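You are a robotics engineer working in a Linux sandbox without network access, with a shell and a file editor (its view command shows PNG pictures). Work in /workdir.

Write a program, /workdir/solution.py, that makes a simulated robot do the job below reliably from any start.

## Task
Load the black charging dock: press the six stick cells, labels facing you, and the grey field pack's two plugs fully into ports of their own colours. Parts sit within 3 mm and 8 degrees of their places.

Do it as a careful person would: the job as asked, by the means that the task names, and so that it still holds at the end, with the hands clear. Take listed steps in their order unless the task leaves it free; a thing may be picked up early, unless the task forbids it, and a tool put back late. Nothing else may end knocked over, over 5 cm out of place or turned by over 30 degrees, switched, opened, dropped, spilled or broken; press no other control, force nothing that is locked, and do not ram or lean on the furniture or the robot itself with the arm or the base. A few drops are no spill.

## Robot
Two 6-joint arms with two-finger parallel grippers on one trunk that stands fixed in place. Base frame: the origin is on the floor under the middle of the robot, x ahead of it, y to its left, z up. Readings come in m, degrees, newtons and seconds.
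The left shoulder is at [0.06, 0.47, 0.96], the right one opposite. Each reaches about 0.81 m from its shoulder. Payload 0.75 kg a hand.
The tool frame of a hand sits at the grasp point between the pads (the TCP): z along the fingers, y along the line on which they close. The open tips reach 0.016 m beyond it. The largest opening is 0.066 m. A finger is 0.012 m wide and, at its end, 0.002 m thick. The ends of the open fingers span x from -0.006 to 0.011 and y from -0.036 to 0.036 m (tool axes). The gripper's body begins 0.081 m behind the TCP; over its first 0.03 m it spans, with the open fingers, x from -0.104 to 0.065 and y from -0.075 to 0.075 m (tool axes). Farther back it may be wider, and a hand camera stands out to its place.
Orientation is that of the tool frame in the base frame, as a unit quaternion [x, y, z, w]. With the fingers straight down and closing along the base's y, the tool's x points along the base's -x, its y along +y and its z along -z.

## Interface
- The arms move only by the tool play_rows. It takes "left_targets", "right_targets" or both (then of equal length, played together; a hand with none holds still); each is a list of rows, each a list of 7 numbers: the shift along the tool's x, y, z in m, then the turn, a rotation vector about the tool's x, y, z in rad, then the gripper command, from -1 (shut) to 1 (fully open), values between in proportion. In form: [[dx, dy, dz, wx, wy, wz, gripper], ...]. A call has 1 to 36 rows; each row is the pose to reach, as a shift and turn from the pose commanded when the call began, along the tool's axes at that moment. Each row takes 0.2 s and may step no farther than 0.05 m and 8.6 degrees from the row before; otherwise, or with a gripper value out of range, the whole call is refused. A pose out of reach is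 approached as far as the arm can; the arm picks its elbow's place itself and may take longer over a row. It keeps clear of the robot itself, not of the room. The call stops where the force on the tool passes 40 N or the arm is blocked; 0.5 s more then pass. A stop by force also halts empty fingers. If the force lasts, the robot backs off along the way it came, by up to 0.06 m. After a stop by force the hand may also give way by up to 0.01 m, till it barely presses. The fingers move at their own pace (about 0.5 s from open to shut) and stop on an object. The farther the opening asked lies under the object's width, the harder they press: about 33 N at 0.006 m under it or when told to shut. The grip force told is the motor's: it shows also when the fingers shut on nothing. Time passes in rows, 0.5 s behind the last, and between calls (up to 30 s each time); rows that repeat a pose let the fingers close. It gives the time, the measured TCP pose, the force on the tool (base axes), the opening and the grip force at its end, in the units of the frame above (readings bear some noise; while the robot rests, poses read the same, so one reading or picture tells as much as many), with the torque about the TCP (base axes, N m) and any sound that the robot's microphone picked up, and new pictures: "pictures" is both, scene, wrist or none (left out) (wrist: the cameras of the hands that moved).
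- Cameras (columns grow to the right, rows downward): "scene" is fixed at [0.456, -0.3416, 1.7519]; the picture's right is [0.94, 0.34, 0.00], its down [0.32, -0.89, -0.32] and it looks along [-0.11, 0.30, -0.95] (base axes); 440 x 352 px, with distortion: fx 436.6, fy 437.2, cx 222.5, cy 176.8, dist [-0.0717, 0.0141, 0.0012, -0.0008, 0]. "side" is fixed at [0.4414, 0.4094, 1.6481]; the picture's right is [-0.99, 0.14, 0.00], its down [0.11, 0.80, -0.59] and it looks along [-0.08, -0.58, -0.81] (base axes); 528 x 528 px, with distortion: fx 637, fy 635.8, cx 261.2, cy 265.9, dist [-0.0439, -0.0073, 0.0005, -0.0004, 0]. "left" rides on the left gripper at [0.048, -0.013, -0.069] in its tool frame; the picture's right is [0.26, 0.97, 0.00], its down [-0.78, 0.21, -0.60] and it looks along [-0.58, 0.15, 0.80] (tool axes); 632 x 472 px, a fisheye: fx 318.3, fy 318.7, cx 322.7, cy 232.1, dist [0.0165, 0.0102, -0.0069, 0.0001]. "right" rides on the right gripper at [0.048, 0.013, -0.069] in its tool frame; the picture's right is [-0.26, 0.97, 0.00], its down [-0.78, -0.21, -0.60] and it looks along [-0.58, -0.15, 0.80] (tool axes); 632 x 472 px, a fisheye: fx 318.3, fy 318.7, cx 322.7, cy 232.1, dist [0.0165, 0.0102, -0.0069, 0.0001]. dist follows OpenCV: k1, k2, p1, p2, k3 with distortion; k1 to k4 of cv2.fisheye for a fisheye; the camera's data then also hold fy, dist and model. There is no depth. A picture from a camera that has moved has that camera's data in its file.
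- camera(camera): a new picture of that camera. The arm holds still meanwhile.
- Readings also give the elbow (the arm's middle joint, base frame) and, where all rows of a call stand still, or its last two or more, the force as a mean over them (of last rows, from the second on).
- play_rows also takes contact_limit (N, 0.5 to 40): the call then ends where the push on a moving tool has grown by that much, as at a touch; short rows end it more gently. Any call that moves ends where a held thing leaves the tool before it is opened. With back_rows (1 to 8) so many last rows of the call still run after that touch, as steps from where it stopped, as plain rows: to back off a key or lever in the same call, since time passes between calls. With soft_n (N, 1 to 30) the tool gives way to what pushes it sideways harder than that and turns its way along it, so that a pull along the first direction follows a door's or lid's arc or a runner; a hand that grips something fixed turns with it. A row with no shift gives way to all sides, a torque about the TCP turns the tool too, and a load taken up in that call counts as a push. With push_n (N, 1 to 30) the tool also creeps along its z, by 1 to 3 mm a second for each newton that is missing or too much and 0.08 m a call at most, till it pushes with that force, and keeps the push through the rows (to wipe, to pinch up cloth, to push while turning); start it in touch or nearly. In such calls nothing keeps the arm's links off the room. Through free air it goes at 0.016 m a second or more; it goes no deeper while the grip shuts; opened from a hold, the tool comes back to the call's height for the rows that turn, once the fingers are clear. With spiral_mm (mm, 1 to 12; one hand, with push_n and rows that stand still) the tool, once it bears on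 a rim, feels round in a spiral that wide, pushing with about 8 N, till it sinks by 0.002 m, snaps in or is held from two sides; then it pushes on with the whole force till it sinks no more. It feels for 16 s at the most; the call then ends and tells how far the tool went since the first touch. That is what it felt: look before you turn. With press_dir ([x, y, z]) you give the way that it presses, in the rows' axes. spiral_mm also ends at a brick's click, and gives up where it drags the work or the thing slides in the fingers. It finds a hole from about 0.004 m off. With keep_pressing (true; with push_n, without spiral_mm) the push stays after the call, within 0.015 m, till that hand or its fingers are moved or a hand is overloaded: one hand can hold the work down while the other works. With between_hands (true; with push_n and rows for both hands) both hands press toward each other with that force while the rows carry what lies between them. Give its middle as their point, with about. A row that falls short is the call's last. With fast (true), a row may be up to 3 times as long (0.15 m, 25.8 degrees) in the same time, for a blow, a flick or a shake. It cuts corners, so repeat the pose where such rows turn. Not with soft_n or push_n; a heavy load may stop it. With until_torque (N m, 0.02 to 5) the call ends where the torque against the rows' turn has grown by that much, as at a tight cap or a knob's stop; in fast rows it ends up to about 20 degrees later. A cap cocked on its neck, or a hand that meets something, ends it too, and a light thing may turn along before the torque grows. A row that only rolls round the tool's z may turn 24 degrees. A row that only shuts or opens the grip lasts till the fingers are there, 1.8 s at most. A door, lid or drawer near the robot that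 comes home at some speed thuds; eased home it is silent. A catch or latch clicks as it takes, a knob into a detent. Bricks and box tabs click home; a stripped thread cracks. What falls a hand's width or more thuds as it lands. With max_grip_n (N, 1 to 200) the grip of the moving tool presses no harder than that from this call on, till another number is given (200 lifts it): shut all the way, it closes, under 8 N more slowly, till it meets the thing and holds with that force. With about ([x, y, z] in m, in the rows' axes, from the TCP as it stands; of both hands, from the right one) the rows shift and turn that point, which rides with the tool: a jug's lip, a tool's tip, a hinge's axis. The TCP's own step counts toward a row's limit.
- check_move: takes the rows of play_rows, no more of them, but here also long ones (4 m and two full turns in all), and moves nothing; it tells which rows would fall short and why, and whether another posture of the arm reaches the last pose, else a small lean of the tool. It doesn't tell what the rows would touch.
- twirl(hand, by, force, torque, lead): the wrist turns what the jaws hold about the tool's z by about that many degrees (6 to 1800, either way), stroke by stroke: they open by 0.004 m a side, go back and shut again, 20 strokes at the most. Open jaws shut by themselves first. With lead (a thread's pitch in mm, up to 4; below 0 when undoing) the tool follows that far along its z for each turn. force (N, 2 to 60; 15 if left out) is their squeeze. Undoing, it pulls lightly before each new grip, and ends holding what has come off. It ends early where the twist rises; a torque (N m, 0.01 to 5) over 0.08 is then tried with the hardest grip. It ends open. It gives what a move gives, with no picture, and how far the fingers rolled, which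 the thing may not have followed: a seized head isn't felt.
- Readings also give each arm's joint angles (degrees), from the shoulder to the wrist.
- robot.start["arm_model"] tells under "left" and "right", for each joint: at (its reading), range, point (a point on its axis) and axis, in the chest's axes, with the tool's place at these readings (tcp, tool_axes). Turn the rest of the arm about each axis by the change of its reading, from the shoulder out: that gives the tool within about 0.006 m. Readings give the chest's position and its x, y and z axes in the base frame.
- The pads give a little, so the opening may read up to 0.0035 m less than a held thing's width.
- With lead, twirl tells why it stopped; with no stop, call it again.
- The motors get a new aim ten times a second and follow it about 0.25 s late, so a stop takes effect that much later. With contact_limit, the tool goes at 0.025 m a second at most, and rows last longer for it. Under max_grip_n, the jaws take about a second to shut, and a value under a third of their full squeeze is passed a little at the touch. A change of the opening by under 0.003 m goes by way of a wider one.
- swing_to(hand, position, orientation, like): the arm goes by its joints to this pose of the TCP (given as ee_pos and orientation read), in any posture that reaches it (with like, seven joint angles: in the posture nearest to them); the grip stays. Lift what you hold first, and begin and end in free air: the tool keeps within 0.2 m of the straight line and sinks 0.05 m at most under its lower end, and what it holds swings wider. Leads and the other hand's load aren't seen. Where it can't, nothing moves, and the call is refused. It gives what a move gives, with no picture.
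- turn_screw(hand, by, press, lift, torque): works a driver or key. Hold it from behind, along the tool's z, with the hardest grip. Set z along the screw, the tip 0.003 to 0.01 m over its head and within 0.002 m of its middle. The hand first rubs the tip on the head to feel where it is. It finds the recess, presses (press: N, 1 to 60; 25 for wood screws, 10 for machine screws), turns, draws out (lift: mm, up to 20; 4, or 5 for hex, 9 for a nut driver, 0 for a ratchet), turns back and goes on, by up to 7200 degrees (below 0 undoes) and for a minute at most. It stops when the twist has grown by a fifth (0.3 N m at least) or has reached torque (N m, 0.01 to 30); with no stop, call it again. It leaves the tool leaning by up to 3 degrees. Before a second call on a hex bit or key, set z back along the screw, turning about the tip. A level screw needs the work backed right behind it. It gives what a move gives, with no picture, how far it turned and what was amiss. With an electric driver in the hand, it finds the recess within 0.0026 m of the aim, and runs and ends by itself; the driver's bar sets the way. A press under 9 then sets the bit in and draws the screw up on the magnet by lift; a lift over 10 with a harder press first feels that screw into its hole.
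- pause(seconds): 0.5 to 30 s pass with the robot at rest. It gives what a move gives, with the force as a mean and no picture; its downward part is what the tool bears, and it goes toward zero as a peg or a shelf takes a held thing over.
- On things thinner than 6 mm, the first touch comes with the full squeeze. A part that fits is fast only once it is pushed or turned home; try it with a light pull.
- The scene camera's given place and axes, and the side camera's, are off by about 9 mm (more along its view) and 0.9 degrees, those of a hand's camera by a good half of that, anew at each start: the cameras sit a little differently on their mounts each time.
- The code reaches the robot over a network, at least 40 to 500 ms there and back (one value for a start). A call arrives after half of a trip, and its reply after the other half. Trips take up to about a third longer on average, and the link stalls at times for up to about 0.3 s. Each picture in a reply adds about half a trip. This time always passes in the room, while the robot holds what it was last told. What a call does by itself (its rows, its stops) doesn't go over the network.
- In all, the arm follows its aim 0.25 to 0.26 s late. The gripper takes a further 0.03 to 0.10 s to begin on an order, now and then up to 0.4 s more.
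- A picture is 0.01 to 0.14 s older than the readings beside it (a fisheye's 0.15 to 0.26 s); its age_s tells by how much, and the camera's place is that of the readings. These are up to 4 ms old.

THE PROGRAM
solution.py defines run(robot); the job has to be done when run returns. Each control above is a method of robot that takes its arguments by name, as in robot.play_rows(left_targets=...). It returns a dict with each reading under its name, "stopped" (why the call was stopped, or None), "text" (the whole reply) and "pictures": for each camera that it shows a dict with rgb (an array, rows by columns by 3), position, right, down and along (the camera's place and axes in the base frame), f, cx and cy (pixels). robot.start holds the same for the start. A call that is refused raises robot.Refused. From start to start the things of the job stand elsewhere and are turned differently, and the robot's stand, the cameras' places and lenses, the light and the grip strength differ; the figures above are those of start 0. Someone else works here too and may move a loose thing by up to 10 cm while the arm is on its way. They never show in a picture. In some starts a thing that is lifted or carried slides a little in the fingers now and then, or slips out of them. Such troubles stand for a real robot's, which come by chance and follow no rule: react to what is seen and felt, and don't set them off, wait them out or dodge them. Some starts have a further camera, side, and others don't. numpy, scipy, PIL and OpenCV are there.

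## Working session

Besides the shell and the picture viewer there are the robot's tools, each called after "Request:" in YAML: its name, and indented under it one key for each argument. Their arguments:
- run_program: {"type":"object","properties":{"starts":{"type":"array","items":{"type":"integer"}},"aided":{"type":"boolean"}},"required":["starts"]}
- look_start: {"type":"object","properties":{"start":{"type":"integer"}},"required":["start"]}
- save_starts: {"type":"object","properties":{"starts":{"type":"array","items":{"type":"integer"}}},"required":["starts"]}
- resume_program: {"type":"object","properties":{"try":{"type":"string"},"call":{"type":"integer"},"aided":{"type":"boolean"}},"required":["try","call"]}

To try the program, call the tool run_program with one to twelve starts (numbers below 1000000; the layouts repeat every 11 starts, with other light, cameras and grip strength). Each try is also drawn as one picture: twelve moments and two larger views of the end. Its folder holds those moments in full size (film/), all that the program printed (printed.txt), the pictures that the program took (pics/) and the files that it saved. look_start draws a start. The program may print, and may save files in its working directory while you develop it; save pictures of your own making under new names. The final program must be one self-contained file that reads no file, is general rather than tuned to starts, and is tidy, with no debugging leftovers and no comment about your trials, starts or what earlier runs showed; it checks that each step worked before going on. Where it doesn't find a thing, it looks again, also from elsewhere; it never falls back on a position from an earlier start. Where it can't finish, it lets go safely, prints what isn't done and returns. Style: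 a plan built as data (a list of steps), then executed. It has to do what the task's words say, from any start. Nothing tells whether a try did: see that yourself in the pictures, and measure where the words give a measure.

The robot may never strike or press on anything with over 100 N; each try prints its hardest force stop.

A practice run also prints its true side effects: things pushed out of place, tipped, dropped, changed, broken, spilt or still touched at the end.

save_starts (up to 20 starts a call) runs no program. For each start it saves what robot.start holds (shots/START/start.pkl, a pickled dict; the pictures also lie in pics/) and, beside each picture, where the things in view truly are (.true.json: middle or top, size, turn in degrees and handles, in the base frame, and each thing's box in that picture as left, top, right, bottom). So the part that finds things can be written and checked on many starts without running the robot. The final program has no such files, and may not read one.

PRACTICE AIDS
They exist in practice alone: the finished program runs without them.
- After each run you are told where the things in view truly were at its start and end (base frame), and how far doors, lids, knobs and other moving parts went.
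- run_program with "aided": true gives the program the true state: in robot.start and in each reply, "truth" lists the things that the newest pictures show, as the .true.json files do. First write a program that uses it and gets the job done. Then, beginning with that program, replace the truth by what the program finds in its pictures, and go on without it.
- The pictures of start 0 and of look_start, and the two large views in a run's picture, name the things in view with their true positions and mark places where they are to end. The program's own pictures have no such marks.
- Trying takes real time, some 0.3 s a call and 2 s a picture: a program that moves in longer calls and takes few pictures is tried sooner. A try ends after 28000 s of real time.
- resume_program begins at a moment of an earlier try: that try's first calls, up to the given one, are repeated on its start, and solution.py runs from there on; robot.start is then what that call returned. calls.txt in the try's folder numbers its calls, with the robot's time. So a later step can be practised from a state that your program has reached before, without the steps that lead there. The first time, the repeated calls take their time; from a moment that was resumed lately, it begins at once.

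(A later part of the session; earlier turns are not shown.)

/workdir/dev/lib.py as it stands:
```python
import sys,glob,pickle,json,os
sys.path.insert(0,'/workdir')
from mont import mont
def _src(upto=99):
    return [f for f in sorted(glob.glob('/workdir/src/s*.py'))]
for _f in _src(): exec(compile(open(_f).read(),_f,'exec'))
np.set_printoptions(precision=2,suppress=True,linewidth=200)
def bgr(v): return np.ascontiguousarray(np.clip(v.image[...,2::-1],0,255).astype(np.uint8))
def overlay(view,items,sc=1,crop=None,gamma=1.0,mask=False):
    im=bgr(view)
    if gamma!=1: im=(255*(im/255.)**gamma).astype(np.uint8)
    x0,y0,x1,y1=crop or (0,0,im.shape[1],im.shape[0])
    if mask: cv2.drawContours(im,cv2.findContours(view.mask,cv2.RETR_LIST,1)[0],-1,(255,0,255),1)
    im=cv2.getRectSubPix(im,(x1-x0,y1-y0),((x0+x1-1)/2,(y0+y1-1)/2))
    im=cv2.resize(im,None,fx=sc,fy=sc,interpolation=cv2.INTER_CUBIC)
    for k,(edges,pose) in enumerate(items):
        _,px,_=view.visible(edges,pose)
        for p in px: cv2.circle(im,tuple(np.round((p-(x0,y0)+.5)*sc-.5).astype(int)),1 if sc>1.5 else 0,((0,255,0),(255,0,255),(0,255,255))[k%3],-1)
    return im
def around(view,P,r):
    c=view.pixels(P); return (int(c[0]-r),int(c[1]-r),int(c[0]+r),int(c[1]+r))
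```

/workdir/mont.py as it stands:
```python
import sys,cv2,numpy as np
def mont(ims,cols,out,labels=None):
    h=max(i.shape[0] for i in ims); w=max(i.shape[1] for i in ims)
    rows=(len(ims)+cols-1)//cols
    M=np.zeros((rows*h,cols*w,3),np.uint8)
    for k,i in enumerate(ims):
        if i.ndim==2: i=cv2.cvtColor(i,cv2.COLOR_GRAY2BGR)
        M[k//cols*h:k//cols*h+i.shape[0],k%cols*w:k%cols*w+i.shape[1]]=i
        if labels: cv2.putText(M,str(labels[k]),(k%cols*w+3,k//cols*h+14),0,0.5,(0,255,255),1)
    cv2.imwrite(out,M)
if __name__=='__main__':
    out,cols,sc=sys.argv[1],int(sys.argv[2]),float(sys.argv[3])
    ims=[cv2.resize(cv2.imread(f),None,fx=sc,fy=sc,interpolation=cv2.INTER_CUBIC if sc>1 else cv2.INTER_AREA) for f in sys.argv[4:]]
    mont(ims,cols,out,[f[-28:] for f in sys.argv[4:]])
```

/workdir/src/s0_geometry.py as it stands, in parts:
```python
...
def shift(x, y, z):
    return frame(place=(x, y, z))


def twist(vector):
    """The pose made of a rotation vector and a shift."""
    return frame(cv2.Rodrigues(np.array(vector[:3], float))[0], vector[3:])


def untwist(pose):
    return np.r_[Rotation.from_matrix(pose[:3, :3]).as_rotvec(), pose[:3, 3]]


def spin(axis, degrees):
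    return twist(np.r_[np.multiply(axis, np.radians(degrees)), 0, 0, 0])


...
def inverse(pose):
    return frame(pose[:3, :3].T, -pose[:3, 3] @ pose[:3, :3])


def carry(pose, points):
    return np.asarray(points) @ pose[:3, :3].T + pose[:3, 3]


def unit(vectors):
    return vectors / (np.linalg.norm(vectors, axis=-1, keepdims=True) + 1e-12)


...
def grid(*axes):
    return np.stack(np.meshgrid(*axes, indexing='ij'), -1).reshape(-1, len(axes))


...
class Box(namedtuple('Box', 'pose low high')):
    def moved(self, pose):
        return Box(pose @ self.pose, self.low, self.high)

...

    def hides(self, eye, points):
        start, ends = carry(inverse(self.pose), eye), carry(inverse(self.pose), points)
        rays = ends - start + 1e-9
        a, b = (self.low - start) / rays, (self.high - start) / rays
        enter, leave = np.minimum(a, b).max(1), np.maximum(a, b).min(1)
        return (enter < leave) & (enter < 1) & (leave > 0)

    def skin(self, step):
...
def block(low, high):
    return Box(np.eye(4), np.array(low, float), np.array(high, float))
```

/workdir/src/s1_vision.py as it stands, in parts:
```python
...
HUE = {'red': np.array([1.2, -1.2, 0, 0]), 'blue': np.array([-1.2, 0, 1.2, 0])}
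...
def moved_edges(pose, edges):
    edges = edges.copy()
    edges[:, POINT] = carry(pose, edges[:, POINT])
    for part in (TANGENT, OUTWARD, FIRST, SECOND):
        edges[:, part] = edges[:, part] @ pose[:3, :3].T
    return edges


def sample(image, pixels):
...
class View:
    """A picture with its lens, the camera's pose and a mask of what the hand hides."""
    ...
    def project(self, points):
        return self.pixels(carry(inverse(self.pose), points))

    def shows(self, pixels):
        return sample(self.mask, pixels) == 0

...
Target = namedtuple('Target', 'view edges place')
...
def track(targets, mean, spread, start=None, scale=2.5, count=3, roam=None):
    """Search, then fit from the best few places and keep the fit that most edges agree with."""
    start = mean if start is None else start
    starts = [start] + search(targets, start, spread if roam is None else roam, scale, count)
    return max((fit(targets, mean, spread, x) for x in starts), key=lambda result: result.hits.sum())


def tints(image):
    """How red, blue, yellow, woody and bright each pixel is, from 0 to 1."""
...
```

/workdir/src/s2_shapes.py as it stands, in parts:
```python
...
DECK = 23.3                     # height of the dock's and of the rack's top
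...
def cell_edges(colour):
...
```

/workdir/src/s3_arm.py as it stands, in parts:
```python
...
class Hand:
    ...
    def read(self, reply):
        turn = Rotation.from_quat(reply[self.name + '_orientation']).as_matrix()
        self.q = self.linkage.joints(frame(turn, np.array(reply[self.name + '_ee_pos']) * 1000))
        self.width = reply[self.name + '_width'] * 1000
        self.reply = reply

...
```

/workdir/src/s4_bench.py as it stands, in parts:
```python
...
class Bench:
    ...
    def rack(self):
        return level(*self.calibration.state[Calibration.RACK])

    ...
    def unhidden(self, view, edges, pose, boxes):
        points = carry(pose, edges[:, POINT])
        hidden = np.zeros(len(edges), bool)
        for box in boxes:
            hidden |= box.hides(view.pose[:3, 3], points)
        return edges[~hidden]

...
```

```bash
cd /workdir; head -75 runs/006_start4/printed.txt | cut -c1-230; grep -n "hover\|nudge\|pre-grasp\|width" runs/006_start4/printed.txt | tail -14 | cut -c1-200
cat > dev/sv.py <<'E'
"""sv.py RUN cols scale idx[:x0,y0,x1,y1]... -> v/a.png  (idx suffix r = raw)"""
exec(open('/workdir/dev/lib.py').read())
def unpack(e):
    v=View(dict(e['lens'],rgb=cv2.imdecode(e['png'],1))); v.pose=e['pose']; v.mask=cv2.imdecode(e['mask'],0); v.q=e['q']; return v
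def loadrun(r): return pickle.load(open(glob.glob(f'/workdir/runs/{r}*/log.pkl')[0] if not os.path.exists(r) else r+'/log.pkl','rb'))
if __name__=='__main__':
    D=loadrun(sys.argv[1]); ims=[];lab=[]
    for a in sys.argv[4:]:
        t=a.split(':'); raw=t[0].endswith('r'); i=int(t[0].rstrip('r')); e=D['views'][i]; v=unpack(e); crop=tuple(map(int,t[1].split(','))) if len(t)>1 else None
        it=[] if raw else e['items']
        im=overlay(v,[(np.vstack([moved_edges(T,E.astype(float)) for E,T in it]),np.eye(4))] if it else [],float(sys.argv[3]),crop,.75,not raw)
        if 'load' in e and not raw:
            v.mask=v.rim; i2=overlay(v,[(e['load'][0][:0],np.eye(4)),(e['load'][0].astype(float),e['load'][1])],float(sys.argv[3]),crop,.75); m=(i2==(255,0,255)).all(2); im[m]=(0,255,255)
        ims.append(im); lab.append(f"{i} {e['hand']} {e['tag']}")
    mont(ims,int(sys.argv[2]),'/workdir/v/a.png',lab)
E
python3 dev/sv.py 006 3 1 4 6 10 12 39 52
```

```text
bench [ 527.5 -137.5  870.     0. ]
fingers True [-0.    0.01  0.    0.79  4.95 -5.12]
  [v0 c13] right lock True 215/219 [-2.24 -1.07  0.86][-3.56  2.07  3.83]
  [v1 c15] right lock True 197/204 [-0.01  0.43  0.27][-4.14 -1.73 -2.2 ]
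  [v2 c18] right lock True 270/273 [-0.04 -0.25  0.22][ 0.57  0.43 -0.8 ]
  [v3 c20] right lock True 211/213 [-0.01  0.09 -0.05][-0.17 -0.27  0.07]
rack [(0.72, array([-134.,  -14.,    0.,    0.])), (0.91, array([-138.,  -12.,    0.,    0.])), (0.76, array([-138.,  -14.,    0.,    0.])), (0.81, array([-134.  ,  -12.  ,    0.  ,    0.03]))]
  [v4 c13] right lock True 262/293 [-0.04 -0.   -0.06][0.62 0.3  0.03]
  [v5 c15] right lock True 272/294 [ 0.06 -0.14 -0.02][-0.19  0.02  0.17]
  [v6 c18] right lock True 324/338 [ 0.08 -0.15  0.16][ 0.47  0.92 -0.33]
  [v7 c20] right lock True 269/285 [ 0.02  0.04 -0.01][ 0.23 -0.07  0.28]
[ 529.31 -132.9   869.65   -0.01 -135.79  -13.81   -0.08    0.      0.      0.      0.      0.      0.      0.      0.      0.      0.      0.      0.      0.      0.      0.      0.      0.
    0.      0.  ]
  [v8 c23] right lock True 221/257 [ 0.19 -0.16 -0.07][-0.71  0.9  -0.  ]
  [v9 c25] right lock True 141/169 [ 0.07 -0.02 -0.01][-0.1   0.42  0.21]
pre-grasp err [ 0.    0.   -0.01  0.   -0.52 -1.37]
  [v10 c27] right lock True 149/174 [ 0.03 -0.06 -0.  ][-0.    0.25  0.14]
pre-grasp err [ 0.    0.   -0.   -0.42 -0.15 -1.26]
width 11.0
  [v11 c29] right lock True 133/157 [ 0.05 -0.01 -0.02][-0.15  0.03  0.06] load [43]/[87] [-0.63 -3.44 -1.47][0.27 0.38 0.65] at [-132.53  -14.05    4.69]
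  [v12 c31] right lock True 328/364 [0.01 0.01 0.04][ 0.07  0.44 -0.13] load [80]/[89] [ 0.03 -0.88 -0.4 ][-0.41  0.44  0.45] at [-135.33  -14.41   41.49]
  [v13 c33] right lock True 148/148 [-0.07 -0.1  -0.03][-0.19 -0.1   0.12] load [83]/[89] [ 0.08 -0.07 -0.4 ][ 0.03 -0.05 -0.06] at [-1.99 23.74 36.56]
hover [ 0.   -0.    0.   -1.53  0.12  4.36] [ 0.23 -0.03  0.63 -0.07 -0.18  0.26]
  [v14 c35] right lock True 193/194 [-0.07 -0.1   0.03][-0.06 -0.16  0.05] load [81]/[89] [ 0.01 -0.03 -0.51][ 0.56 -0.11 -0.44] at [-0.91 23.93 27.1 ]
hover [-0.    0.01 -0.   -1.85 -1.01  1.46] [0.18 0.42 0.59 0.09 0.44 0.26]
  [v15 c37] right lock True 206/206 [-0.06  0.06 -0.02][-0.05  0.21 -0.47] load [83]/[89] [-0.04  0.08 -0.92][-0.31  0.01  0.34] at [-2.59 23.1  25.48]
hover [ 0.    0.01 -0.01 -1.98  0.38  2.17] [ 0.24  2.69 -0.09  0.27  0.57  0.43]
  [v16 c39] right lock True 208/208 [-0.08  0.05 -0.02][-0.22  0.22 -0.13] load [84]/[89] [0.02 0.01 0.43][-0.16  0.05  0.07] at [-2.09 24.27 25.78]
nudge [-0.09  0.16 -0.25 -0.33  0.01  0.21] [-0.77 -1.12  3.49] [ 0.16  2.31  0.44  0.35  0.19 -0.04]
  [v17 c41] right lock True 208/208 [-0.05 -0.02  0.05][ 0.16 -0.03  0.02] load [85]/[89] [ 0.07 -0.05  0.19][-0.05  0.    0.02] at [-0.65 23.16 26.74]
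nudge [ 0.11  0.46 -0.73  0.01  0.69  0.39] [ 0.86 -0.33  7.3 ] [ 0.06  1.84  0.55  0.34  0.01 -0.41]
  [v18 c43] right lock True 190/190 [ 0.   -0.02 -0.01][-0.1  -0.07 -0.04] load [86]/[89] [-0.01 -0.02 -0.26][-0.02 -0.02  0.  ] at [ 0.77 23.55 30.38]
nudge [ 0.04  0.38  0.02  0.09 -0.07  0.12] [ 1.28 -0.08  7.9 ] [ 0.04  1.38  0.62 -0.09 -0.01  0.33]
  [v19 c45] right lock True 168/168 [-0.05  0.03 -0.04][ 0.02  0.16 -0.01] load [87]/[89] [-0.02 -0.13  0.27][-0.12  0.04  0.06] at [ 1.38 23.95 31.41]
nudge [ 0.02  0.58 -0.32  0.63  0.33 -0.67] [-0.87 -0.4   7.08] [-0.03  0.78  0.83  0.33  0.01  0.2 ]
nudge [ 0.07  0.61 -0.21 -0.42 -0.02  0.12] [ 0.28 -0.16  8.2 ] [-0.08  0.24  0.82  0.5   0.08 -0.08]
nudge [ 0.05  0.54  0.01 -0.17 -0.07  0.28] [0.82 0.52 2.44] [-0.06  0.45  0.63  0.32  0.07 -0.02]
nudge [-0.02 -0.21  0.19  0.18  0.01 -0.06] [0.93 0.72 2.64] [-0.04  0.69  0.35  0.18  0.11 -0.01]
nudge [-0.03 -0.24  0.28  0.15 -0.04 -0.01] [0.93 0.86 2.54] [0.01 0.97 0.01 0.01 0.2  0.13]
push 0 [0.92 0.41 2.04] [-0.02  0.7   0.15 -0.07  0.14  0.33] [0.4, 0.8, 3.6]
push 1 [ 0.2  -0.32  1.12] [-0.07  0.43  0.24  0.21  0.17 -0.11] [-1.3, -2.8, 1.7]
push 2 [0.28 0.05 0.91] [-0.09  0.17  0.29  0.26 -0.02 -0.21] [1.1, 1.1, 4.2]
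  [v20 c54] right lock True 202/203 [-0.02 -0.04  0.11][ 0.2  -0.19 -0.01] load [85]/[89] [-0.12  0.53 -0.49][ 0.14 -0.02 -0.08] at [-0.05 24.23 23.9 ]
push 3 [-0.07  0.53 -1.02] [-0.1   0.1   0.26  0.31 -0.09 -0.18] [-7.9, -8.3, 0.9]
push 4 [-0.04  0.5  -1.11] [-0.09 -0.04  0.04  0.45  0.13 -0.36] [-5.6, -7.3, 3.9]
push 5 [ 0.24  0.39 -2.33] [-0.07 -0.18  0.14  0.16  0.01 -0.19] [-7.8, -9.3, 5.3]
  [v21 c58] right lock True 203/204 [-0.04 -0.03 -0.05][-0.1   0.13 -0.25] load [77]/[89] [ 0.1   0.53 -0.32][ 0.28 -0.08 -0.04] at [-0.18 24.16 21.09]
push 6 [-0.25  0.22 -2.51] [-0.05 -0.3  -0.06  0.28  0.22 -0.33] [-3.4, -3.1, 8.6]
push 7 [-0.26  0.1  -2.81] [ 0.   -0.54  0.02  0.04  0.2  -0.24] [-3.3, -1.0, 10.2]
  !! c61 play_rows None ['heard: snap']
push 8 [-0.11  0.05 -6.24] [ 0.04 -0.44  0.12 -0.29  0.01 -0.07] [-3.3, -3.5, 8.0]
  [v22 c62] right lock True 201/202 [-0.03 -0.05  0.07][0.02 0.03 0.03] load [71]/[89] [-0.19  0.27  0.06][ 0.21 -0.02 -0.14] at [-0.06 23.86 16.89]
push 9 [ 0.04 -0.14 -6.62] [ 0.03 -0.67  0.12 -0.3  -0.01 -0.06] [-2.4, -0.9, 11.0]
push 10 [ 0.12  0.02 -6.62] [-0.01 -0.96  0.19 -0.24 -0.2  -0.18] [-3.5, -1.6, 12.9]
push 11 [ 0.94  0.22 -6.71] [ 0.03 -1.1   0.14 -0.64 -0.24  0.  ] [-7.7, -7.8, 11.4]
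  [v23 c66] right lock True 201/201 [-0.03 -0.06 -0.02][-0.04  0.02 -0.15] load [67]/[89] [-0.12  0.87  0.32][ 0.02 -0.02  0.01] at [ 0.04 23.94 16.61]
push 12 [ 0.04 -0.16 -6.78] [ 0.03 -1.23 -0.12 -0.44  0.05 -0.13] [-2.6, -0.8, 14.4]
push 13 [ 0.26 -0.03 -6.78] [ 0.06 -1.48 -0.04 -0.68 -0.03  0.08] [-2.6, -0.3, 15.9]
push 14 [ 0.74  0.01 -6.88] [ 0.12 -1.66 -0.05 -1.05 -0.02  0.37] [-9.3, -8.7, 14.9]
  [v24 c70] right lock True 197/198 [-0.07  0.04 -0.08][-0.03  0.06 -0.2 ] load [69]/[89] [-0.06  0.74  0.13][-0.12  0.01  0.13] at [-0.1  23.94 16.69]
push 15 [ 0.12 -0.16 -6.6 ] [ 0.14 -1.82 -0.2  -1.04  0.08 -0.16] [-4.9, -2.5, 17.6]
push 16 [ 0.33 -0.06 -6.59] [ 0.13 -2.03 -0.27 -1.02  0.1  -0.2 ] [-5.9, -6.3, 17.5]
push 17 [ 0.53 -0.11 -6.59] [ 0.1  -2.27 -0.28 -0.99  0.04 -0.35] [-8.3, -8.6, 17.7]
  [v25 c74] right lock True 198/199 [-0.01 -0.02  0.06][ 0.04  0.01 -0.05] load [70]/[89] [-0.12  0.85 -0.04][-0.03  0.    0.09] at [-0.27 23.91 16.75]
push 18 [-0.25 -0.12 -6.55] [ 0.07 -2.49 -0.39 -0.81  0.11 -0.53] [-3.3, -2.6, 21.3]
push 19 [ 0.74 -0.01 -6.76] [ 0.03 -2.71 -0.27 -1.17 -0.17 -0.1 ] [-2.6, -0.3, 21.8]
push 20 [ 1.04 -0.07 -6.76] [-0.   -2.95 -0.3  -1.13 -0.22 -0.27] [-6.8, -6.3, 22.0]
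  [v26 c78] right lock True 196/196 [-0.03 -0.    0.01][-0.02 -0.01 -0.08] load [72]/[90] [-0.12  1.   -0.17][-0.4   0.02  0.29] at [-0.24 23.86 16.86]
push 21 [ 0.59  0.09 -6.41] [-0.   -2.84 -0.98 -0.89  0.35 -0.46] [-9.4, -8.5, 21.8]
  [v27 c81] right lock True 194/194 [-0.05  0.01 -0.06][-0.09 -0.05 -0.02] load [69]/[90] [-0.05  0.95 -0.23][-0.21  0.    0.15] at [-0.29 23.93 17.08]
  [v28 c83] right lock True 197/198 [-0.09  0.01  0.06][0.21 0.08 0.16]
  [v29 c85] right lock True 230/230 [-0.01 -0.01  0.02][ 0.05 -0.   -0.14]
  [v30 c87] right lock True 225/269 [ 0.02 -0.1  -0.01][-0.22 -0.17  0.64]
  [v31 c89] right lock True 153/187 [-0.02  0.   -0.06][-0.04  0.14  0.2 ]
pre-grasp err [ 0.    0.01 -0.    0.95 -1.37 -0.96]
37:nudge [ 0.05  0.54  0.01 -0.17 -0.07  0.28] [0.82 0.52 2.44] [-0.06  0.45  0.63  0.32  0.07 -0.02]
38:nudge [-0.02 -0.21  0.19  0.18  0.01 -0.06] [0.93 0.72 2.64] [-0.04  0.69  0.35  0.18  0.11 -0.01]
39:nudge [-0.03 -0.24  0.28  0.15 -0.04 -0.01] [0.93 0.86 2.54] [0.01 0.97 0.01 0.01 0.2  0.13]
75:pre-grasp err [ 0.    0.01 -0.    0.95 -1.37 -0.96]
77:pre-grasp err [ 0.    0.   -0.    0.5  -0.95 -0.92]
78:width 10.7
82:hover [ 0.    0.   -0.   -1.41  0.58  3.54] [ 0.13  0.21  0.2   0.26  0.08 -0.01]
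84:hover [-0.    0.01 -0.   -2.17 -0.18  1.59] [ 0.17  0.51 -0.12  0.46  0.61  0.08]
86:hover [-0.01  0.01 -0.   -1.79 -0.34  0.97] [0.19 0.53 0.06 0.16 0.41 0.11]
88:nudge [-0.14 -0.19  0.13 -0.1  -0.57 -0.06] [-0.84  0.86 -0.11] [ 0.2   0.81  0.    0.48  0.31 -0.02]
90:nudge [-0.28  0.19 -1.39  1.56  1.28 -1.53] [-0.05 -0.81  2.09] [ 0.18  0.55  0.73  0.11 -0.24  0.35]
92:nudge [ 0.05  0.2  -0.66  0.49  0.51 -0.5 ] [ 0.51 -1.67  3.3 ] [-0.04  0.41  0.81  0.43 -0.22  0.02]
94:nudge [ 0.26  0.37 -0.5  -0.54  0.55  0.7 ] [ 1.21 -1.25  4.65] [-0.22  0.17  0.99  0.45 -0.42 -0.2 ]
95:nudge [ 0.18  0.25 -0.18 -0.02  0.2   0.22] [0.23 0.14 4.77] [-0.18 -0.03  1.12  0.22 -0.52  0.01]
```

View /workdir/v/a.png

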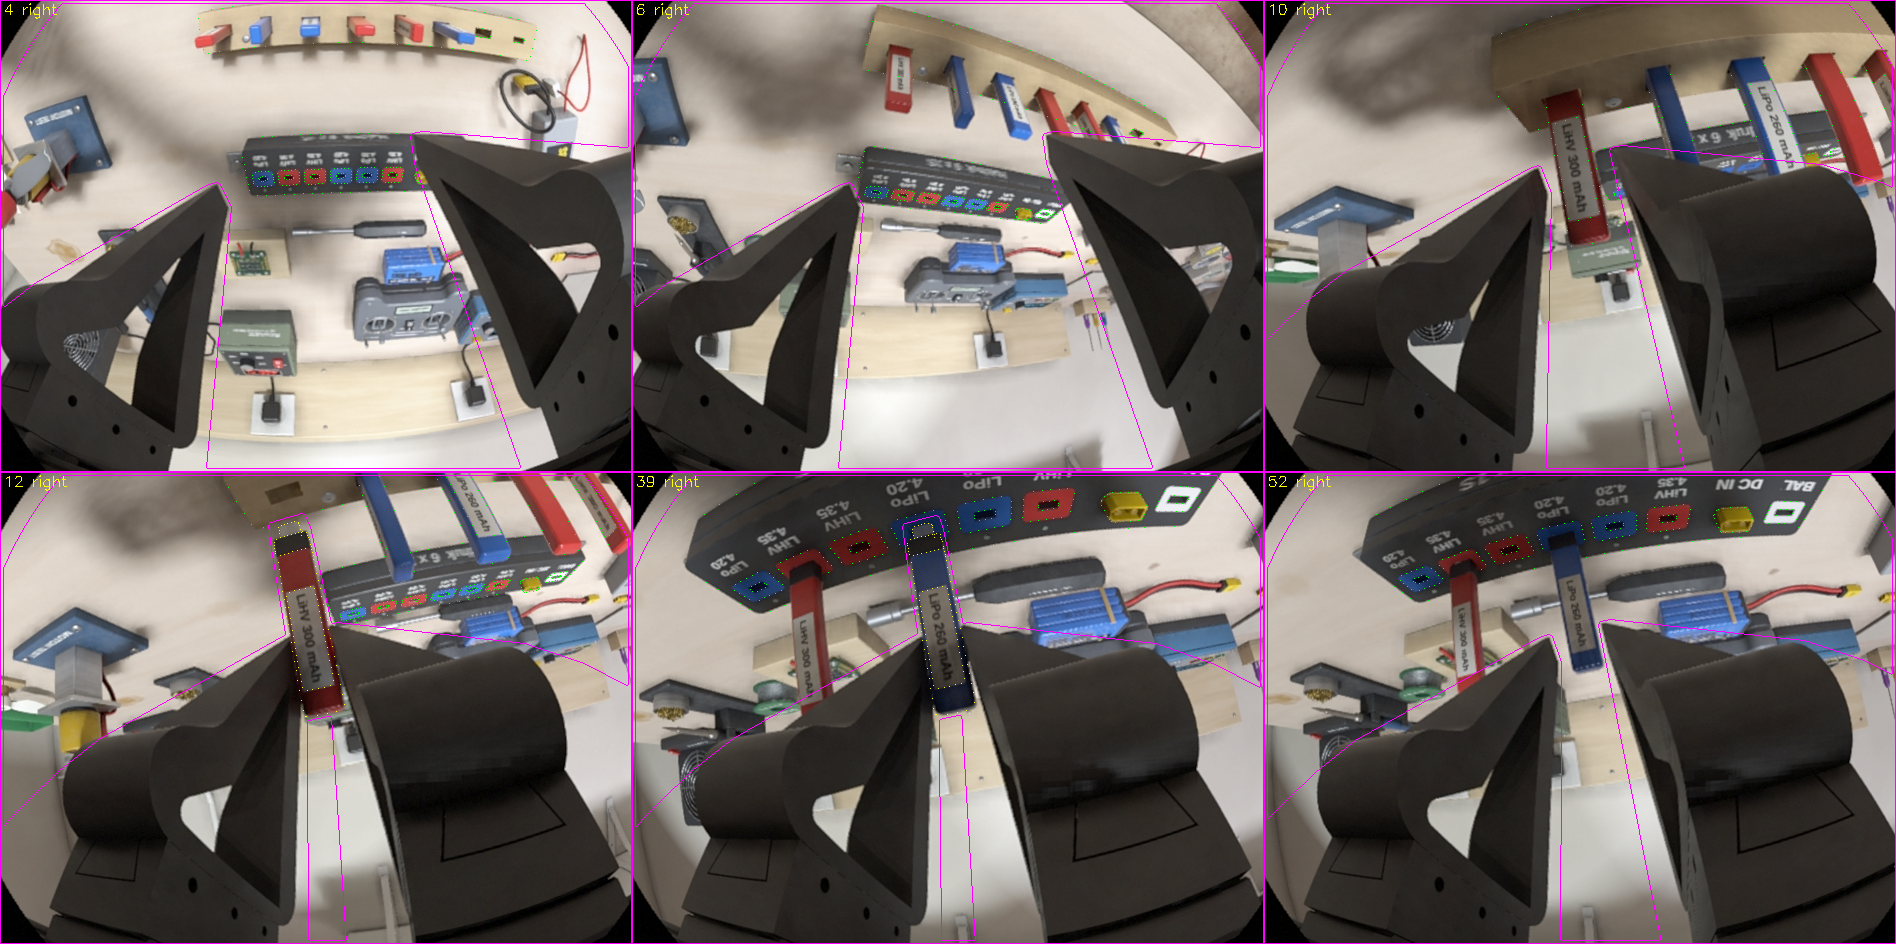

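```bash
cd /workdir
python3 - <<'E'
s=open('/workdir/src/s0_geometry.py').read()
s=s.replace('''    def hides(self, eye, points):
        start, ends = carry(inverse(self.pose), eye), carry(inverse(self.pose), points)
        rays = ends - start + 1e-9
        a, b = (self.low - start) / rays, (self.high - start) / rays
        enter, leave = np.minimum(a, b).max(1), np.maximum(a, b).min(1)
        return (enter < leave) & (enter < 1) & (leave > 0)
''','''    def entry(self, eye, points):
        """What share of the way from the eye to each point lies before the box; inf for a miss."""
        start, ends = carry(inverse(self.pose), eye), carry(inverse(self.pose), points)
        rays = ends - start + 1e-9
        a, b = (self.low - start) / rays, (self.high - start) / rays
        enter, leave = np.minimum(a, b).max(1), np.maximum(a, b).min(1)
        return np.where((enter < leave) & (leave > 0), enter, np.inf)
''')
open('/workdir/src/s0_geometry.py','w').write(s)
s=open('/workdir/src/s4_bench.py').read()
s=s.replace("box.hides(view.pose[:3, 3], points)","box.entry(view.pose[:3, 3], points) < 1")
open('/workdir/src/s4_bench.py','w').write(s)
E
cat > dev/r1.py <<'E'
exec(open('/workdir/dev/sv.py').read().split("if __name__")[0])
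D=loadrun('006'); V=[unpack(e) for e in D['views'][4:8]]; rack=D['views'][7]['rack']
def read_cell(views, seat, others):
    scores = {}
    for view in views:
        eye, maps = view.pose[:3, 3], tints(view.image)
        across = unit(np.cross(seat[:3, 3] - eye, Z))
        points = seat[:3, 3] + grid(np.arange(-7, 7.1, 1), np.arange(22, 67, 2)) @ np.array([across, Z])
        pixels = view.project(points)
        free = view.shows(pixels) & np.all([np.isinf(box.entry(eye, points)) for box in others], 0)
        points, pixels = points[free], pixels[free]
        for yaw in (0, 90, 180, 270):
            pose = seat @ spin(Z, yaw)
            share = block((-3.1, -5.4, 0), (3.1, 5.4, 68)).moved(pose).entry(eye, points)
            x, y, z = carry(inverse(pose), eye + np.minimum(share, 2)[:, None] * (points - eye)).T
            plain = np.isfinite(share) & ~((x < -3.0) & (np.abs(y) < 4.5) & (z > 29.6) & (z < 61.5))
            for colour in HUE:
                scores[colour, yaw] = scores.get((colour, yaw), 0) + (2 * sample(maps[colour], pixels[plain]) - 1).sum()
    return scores
for i in range(6):
    seat=rack@shift(0,32*i,4); others=[block((-6,-6,0),(6,6,68)).moved(rack@shift(0,32*j,4)) for j in range(6) if j!=i]+[block((-9,-10,23),(9,130,23.5))]
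    s=read_cell(V,seat,others); print(i,sorted([(int(v),k) for k,v in s.items()],reverse=True)[:4])
M=D['moves']
for m in M:
    d=np.degrees(m['aim']-m['aim0'])
    if abs(d).max()>2: print(m['way'].astype(int),np.degrees(m['q']-m['aim']),np.degrees(m['q']).round(0))
E
python3 dev/r1.py
```

```text
0 [(361, ('red', 0)), (110, ('red', 180)), (-13, ('red', 90)), (-138, ('red', 270))]
1 [(276, ('blue', 90)), (223, ('blue', 180)), (170, ('blue', 270)), (48, ('blue', 0))]
2 [(289, ('blue', 0)), (-54, ('blue', 180)), (-85, ('blue', 90)), (-95, ('blue', 270))]
3 [(898, ('red', 180)), (691, ('red', 90)), (690, ('red', 270)), (514, ('red', 0))]
4 [(508, ('red', 90)), (300, ('red', 270)), (261, ('red', 180)), (-42, ('red', 0))]
5 [(3, ('blue', 0)), (-239, ('blue', 90)), (-333, ('blue', 270)), (-341, ('blue', 180))]
[ 0 -1  0  0  0  0] [-0.13  0.93  0.2  -0.04  0.26 -0.05] [50. -2. 77. -0. 98. 50.]
[-1  1  1  1  1 -1] [-0.01 -0.2  -0.07 -0.11 -0.1   0.01] [ 13. -24.  96.  -0. 108.  13.]
[ 0 -1  0  0  0  0] [-0.04  1.3   0.09  0.15  0.05 -0.06] [-61.  12.  59.  -0. 103. -61.]
[1 1 1 1 1 1] [ 0.02 -0.17  0.13 -0.08 -0.16  0.02] [-13. -24.  96.  -0. 107. -13.]
[ 1  1 -1 -1  1  1] [-0.22  0.49  0.38  0.03  0.13 -0.01] [ 49.  39.  29.  -3. 108.  33.]
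[ 1  1  1 -1 -1  1] [-0.15 -0.13  0.87  0.3  -0.51 -0.29] [ 65.  38.  43. -17.  89.  58.]
[-1  1  1  1 -1 -1] [ 0.1   0.03  0.41 -0.04 -0.1  -0.06] [ 50.   4. 100.  -8.  52.  19.]
[ 1  1 -1 -1  1  1] [ 0.02  0.09  1.29  0.11 -0.45  0.25] [ 67.  37.  49. -25.  92.  86.]
[-1  1  1 -1 -1  1] [-0.1   0.11  0.1   0.28  0.09 -0.14] [ 62.   9. 111. -53.  52.  94.]
[-1  1 -1 -1 -1  1] [ 0.22  0.21  0.31  0.7   0.62 -0.65] [ 60.  13. 110. -55.  49.  97.]
[-1 -1 -1  1  1 -1] [ 0.08  2.34  0.64 -0.33  0.06  0.77] [ 60.  10. 108. -52.  52.  91.]
[-1  1 -1  1 -1 -1] [ 0.19 -0.01  0.96  0.03 -0.04  0.41] [ 48.  29.  77. -42.  51.  69.]
[-1 -1  1  1 -1 -1] [ 0.24  2.69 -0.09  0.27  0.57  0.43] [ 48.  30.  78. -41.  49.  68.]
[-1 -1  1  1 -1 -1] [-0.01  1.46  0.13  0.21  0.1  -0.02] [ 48.  32.  77. -42.  49.  68.]
[ 1 -1  1  1  1  1] [-0.21  2.68 -0.49  0.43  0.21 -0.58] [ 50.  27.  79. -41.  52.  68.]
[ 1  1  1 -1  1  1] [-0.01 -0.06  0.08  0.38  0.05  0.03] [ 67.  19.  96. -49.  58.  92.]
[-1  1 -1 -1 -1  1] [ 0.13  0.18  0.5   0.79  0.48 -0.44] [ 64.  22.  96. -51.  55.  93.]
[-1 -1 -1  1  1 -1] [ 0.    2.39  0.64  0.15 -0.07  0.36] [ 64.  19.  93. -48.  58.  89.]
[-1  1 -1  1 -1 -1] [ 0.06  0.36  0.36  0.47  0.24 -0.04] [ 51.  37.  63. -39.  57.  66.]
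[-1  1  1  1 -1 -1] [-0.01  1.46  0.11  0.21  0.12 -0.03] [ 51.  40.  62. -39.  57.  64.]
[ 1 -1  1  1  1  1] [-0.05  2.4   0.53  0.31 -0.34 -0.04] [ 53.  35.  66. -39.  59.  65.]
[-1  1  1  1  1 -1] [-0.5  -0.43  0.17  0.09 -0.12 -0.54] [ 13. -25.  96.   2. 109.  11.]
```

```bash
cd /workdir; cat > dev/r2.py <<'E'
exec(open('/workdir/dev/sv.py').read().split("if __name__")[0])
D=loadrun('006')
for n,T in D['truths']:
    c=[(t['centre'],t['yaw'],t['tilt']) for t in T if t['name']=='stick cell' and t['centre'][0]>.5]
    if c and (n<100 or n>140): print(n,c)
for i in (29,52):
  v=unpack(D['views'][i])
  for col,port in (('red',1),('blue',3))[:1+(i>30)]:
    P=shift(0,24*port,17); E=cell_edges(col); E=E[E[:,2]>7.5]
    f=track([Target(v,E,lambda x:inverse(v.pose)@P@twist(x))],np.zeros(6),np.diag([.05]*3+[.5]*3)); print(i,col,f.hits,f.sought,np.degrees(f.state[:3]),f.state[3:])
for i in range(13,29):
    e=D['views'][i]
    if 'load' in e: u=untwist(e['pose']@e['load'][1]); print(i,e['call'],np.degrees(u[:3]),u[3:])
E
python3 dev/r2.py
```

```text
32 [([0.519, -0.102, 0.94], -90.0, 1)]
33 [([0.519, -0.102, 0.939], -90.0, 1)]
34 [([0.52, -0.102, 0.93], -89.0, 1)]
35 [([0.52, -0.102, 0.93], -89.0, 1)]
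36 [([0.519, -0.103, 0.928], -89.0, 1)]
37 [([0.519, -0.103, 0.928], -89.0, 1)]
38 [([0.52, -0.102, 0.929], -88.0, 1)]
39 [([0.52, -0.102, 0.929], -88.0, 1)]
40 [([0.521, -0.103, 0.93], -88.0, 1)]
41 [([0.521, -0.103, 0.93], -88.0, 1)]
42 [([0.522, -0.103, 0.933], -88.0, 1)]
43 [([0.522, -0.102, 0.933], -88.0, 1)]
44 [([0.523, -0.102, 0.934], -88.0, 1)]
45 [([0.523, -0.102, 0.934], -88.0, 1)]
46 [([0.521, -0.102, 0.933], -89.0, 1)]
47 [([0.522, -0.102, 0.934], -88.0, 1)]
48 [([0.522, -0.102, 0.928], -88.0, 1)]
49 [([0.523, -0.102, 0.928], -88.0, 1)]
50 [([0.523, -0.101, 0.928], -88.0, 1)]
51 [([0.523, -0.102, 0.928], -89.0, 1)]
52 [([0.522, -0.102, 0.927], -88.0, 2)]
53 [([0.522, -0.102, 0.927], -88.0, 2)]
54 [([0.522, -0.102, 0.927], -88.0, 2)]
55 [([0.522, -0.101, 0.925], -88.0, 2)]
56 [([0.522, -0.101, 0.925], -88.0, 2)]
57 [([0.522, -0.102, 0.924], -88.0, 2)]
58 [([0.522, -0.102, 0.924], -88.0, 2)]
59 [([0.522, -0.101, 0.924], -88.0, 2)]
60 [([0.522, -0.101, 0.923], -88.0, 2)]
61 [([0.522, -0.101, 0.92], -88.0, 2)]
62 [([0.522, -0.101, 0.92], -88.0, 2)]
63 [([0.522, -0.101, 0.92], -88.0, 2)]
64 [([0.522, -0.101, 0.92], -88.0, 3)]
65 [([0.523, -0.101, 0.92], -88.0, 3)]
66 [([0.523, -0.101, 0.92], -88.0, 3)]
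67 [([0.523, -0.101, 0.92], -88.0, 3)]
68 [([0.523, -0.101, 0.92], -88.0, 3)]
69 [([0.523, -0.101, 0.92], -88.0, 4)]
70 [([0.523, -0.101, 0.92], -88.0, 4)]
71 [([0.523, -0.101, 0.92], -87.0, 4)]
72 [([0.523, -0.101, 0.92], -87.0, 4)]
73 [([0.523, -0.101, 0.92], -87.0, 5)]
74 [([0.523, -0.101, 0.92], -87.0, 5)]
75 [([0.523, -0.101, 0.92], -87.0, 5)]
76 [([0.524, -0.101, 0.92], -87.0, 5)]
77 [([0.524, -0.101, 0.92], -87.0, 6)]
78 [([0.524, -0.101, 0.92], -87.0, 6)]
79 [([0.524, -0.101, 0.92], -87.0, 7)]
80 [([0.525, -0.101, 0.92], -87.0, 7)]
81 [([0.525, -0.101, 0.92], -87.0, 7)]
82 [([0.523, -0.101, 0.92], -88.0, 4)]
83 [([0.523, -0.101, 0.92], -88.0, 4)]
84 [([0.523, -0.101, 0.92], -88.0, 4)]
85 [([0.523, -0.101, 0.92], -88.0, 4)]
86 [([0.523, -0.101, 0.92], -88.0, 4)]
87 [([0.523, -0.101, 0.92], -88.0, 4)]
88 [([0.523, -0.101, 0.92], -88.0, 4)]
89 [([0.523, -0.101, 0.92], -88.0, 4)]
90 [([0.523, -0.101, 0.92], -88.0, 4)]
91 [([0.523, -0.101, 0.92], -88.0, 4)]
92 [([0.523, -0.101, 0.92], -88.0, 4)]
93 [([0.523, -0.101, 0.92], -88.0, 4)]
94 [([0.523, -0.101, 0.92], -88.0, 4)]
95 [([0.523, -0.101, 0.92], -88.0, 4)]
96 [([0.52, -0.053, 0.938], -88.0, 1), ([0.523, -0.101, 0.92], -88.0, 4)]
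97 [([0.52, -0.053, 0.938], -88.0, 1), ([0.523, -0.101, 0.92], -88.0, 4)]
98 [([0.52, -0.053, 0.93], -88.0, 1), ([0.523, -0.101, 0.92], -88.0, 4)]
99 [([0.52, -0.053, 0.93], -88.0, 1), ([0.523, -0.101, 0.92], -88.0, 4)]
141 [([0.525, -0.053, 0.92], -87.0, 7), ([0.523, -0.101, 0.92], -88.0, 4)]
142 [([0.525, -0.052, 0.92], -87.0, 8), ([0.523, -0.101, 0.92], -88.0, 4)]
143 [([0.525, -0.052, 0.92], -87.0, 8), ([0.523, -0.101, 0.92], -88.0, 4)]
144 [([0.523, -0.053, 0.92], -88.0, 5), ([0.523, -0.101, 0.92], -88.0, 4)]
145 [([0.523, -0.053, 0.92], -88.0, 5), ([0.523, -0.101, 0.92], -88.0, 4)]
146 [([0.523, -0.053, 0.92], -88.0, 5), ([0.523, -0.101, 0.92], -88.0, 4)]
147 [([0.523, -0.053, 0.92], -88.0, 5), ([0.523, -0.101, 0.92], -88.0, 4)]
148 [([0.523, -0.053, 0.92], -88.0, 5), ([0.523, -0.101, 0.92], -88.0, 4)]
149 [([0.523, -0.053, 0.92], -88.0, 5), ([0.523, -0.101, 0.92], -88.0, 4)]
29 red [95] [100] [-1.65  3.24 -0.11] [-0.22 -0.03  0.26]
52 red [82] [94] [-1.71  3.42  1.8 ] [-0.06  0.05  0.16]
52 blue [93] [100] [-2.22  3.16  0.66] [-0.25 -0.1   0.33]
13 33 [ 0.15 -0.05 -0.4 ] [-1.99 23.74 36.56]
14 35 [ 0.08 -0.29 -0.36] [-0.91 23.93 27.1 ]
15 37 [-0.35  0.33 -0.99] [-2.59 23.1  25.48]
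16 39 [0.   0.28 0.14] [-2.09 24.27 25.78]
17 41 [-0.   -0.06  0.62] [-0.65 23.16 26.74]
18 43 [ 0.11 -0.31  0.03] [ 0.77 23.55 30.38]
19 45 [ 0.49 -0.71 -0.09] [ 1.38 23.95 31.41]
20 54 [-0.15  0.66 -0.4 ] [-0.05 24.23 23.9 ]
21 58 [-0.38  1.28 -0.71] [-0.18 24.16 21.09]
22 62 [-1.05  1.54 -0.55] [-0.06 23.86 16.89]
23 66 [-1.29  2.16 -0.05] [ 0.04 23.94 16.61]
24 70 [-1.59  2.64 -0.05] [-0.1  23.94 16.69]
25 74 [-2.09  3.49  0.32] [-0.27 23.91 16.75]
26 78 [-2.11  4.34  0.2 ] [-0.24 23.86 16.86]
27 81 [-2.35  5.39 -0.34] [-0.29 23.93 17.08]
```

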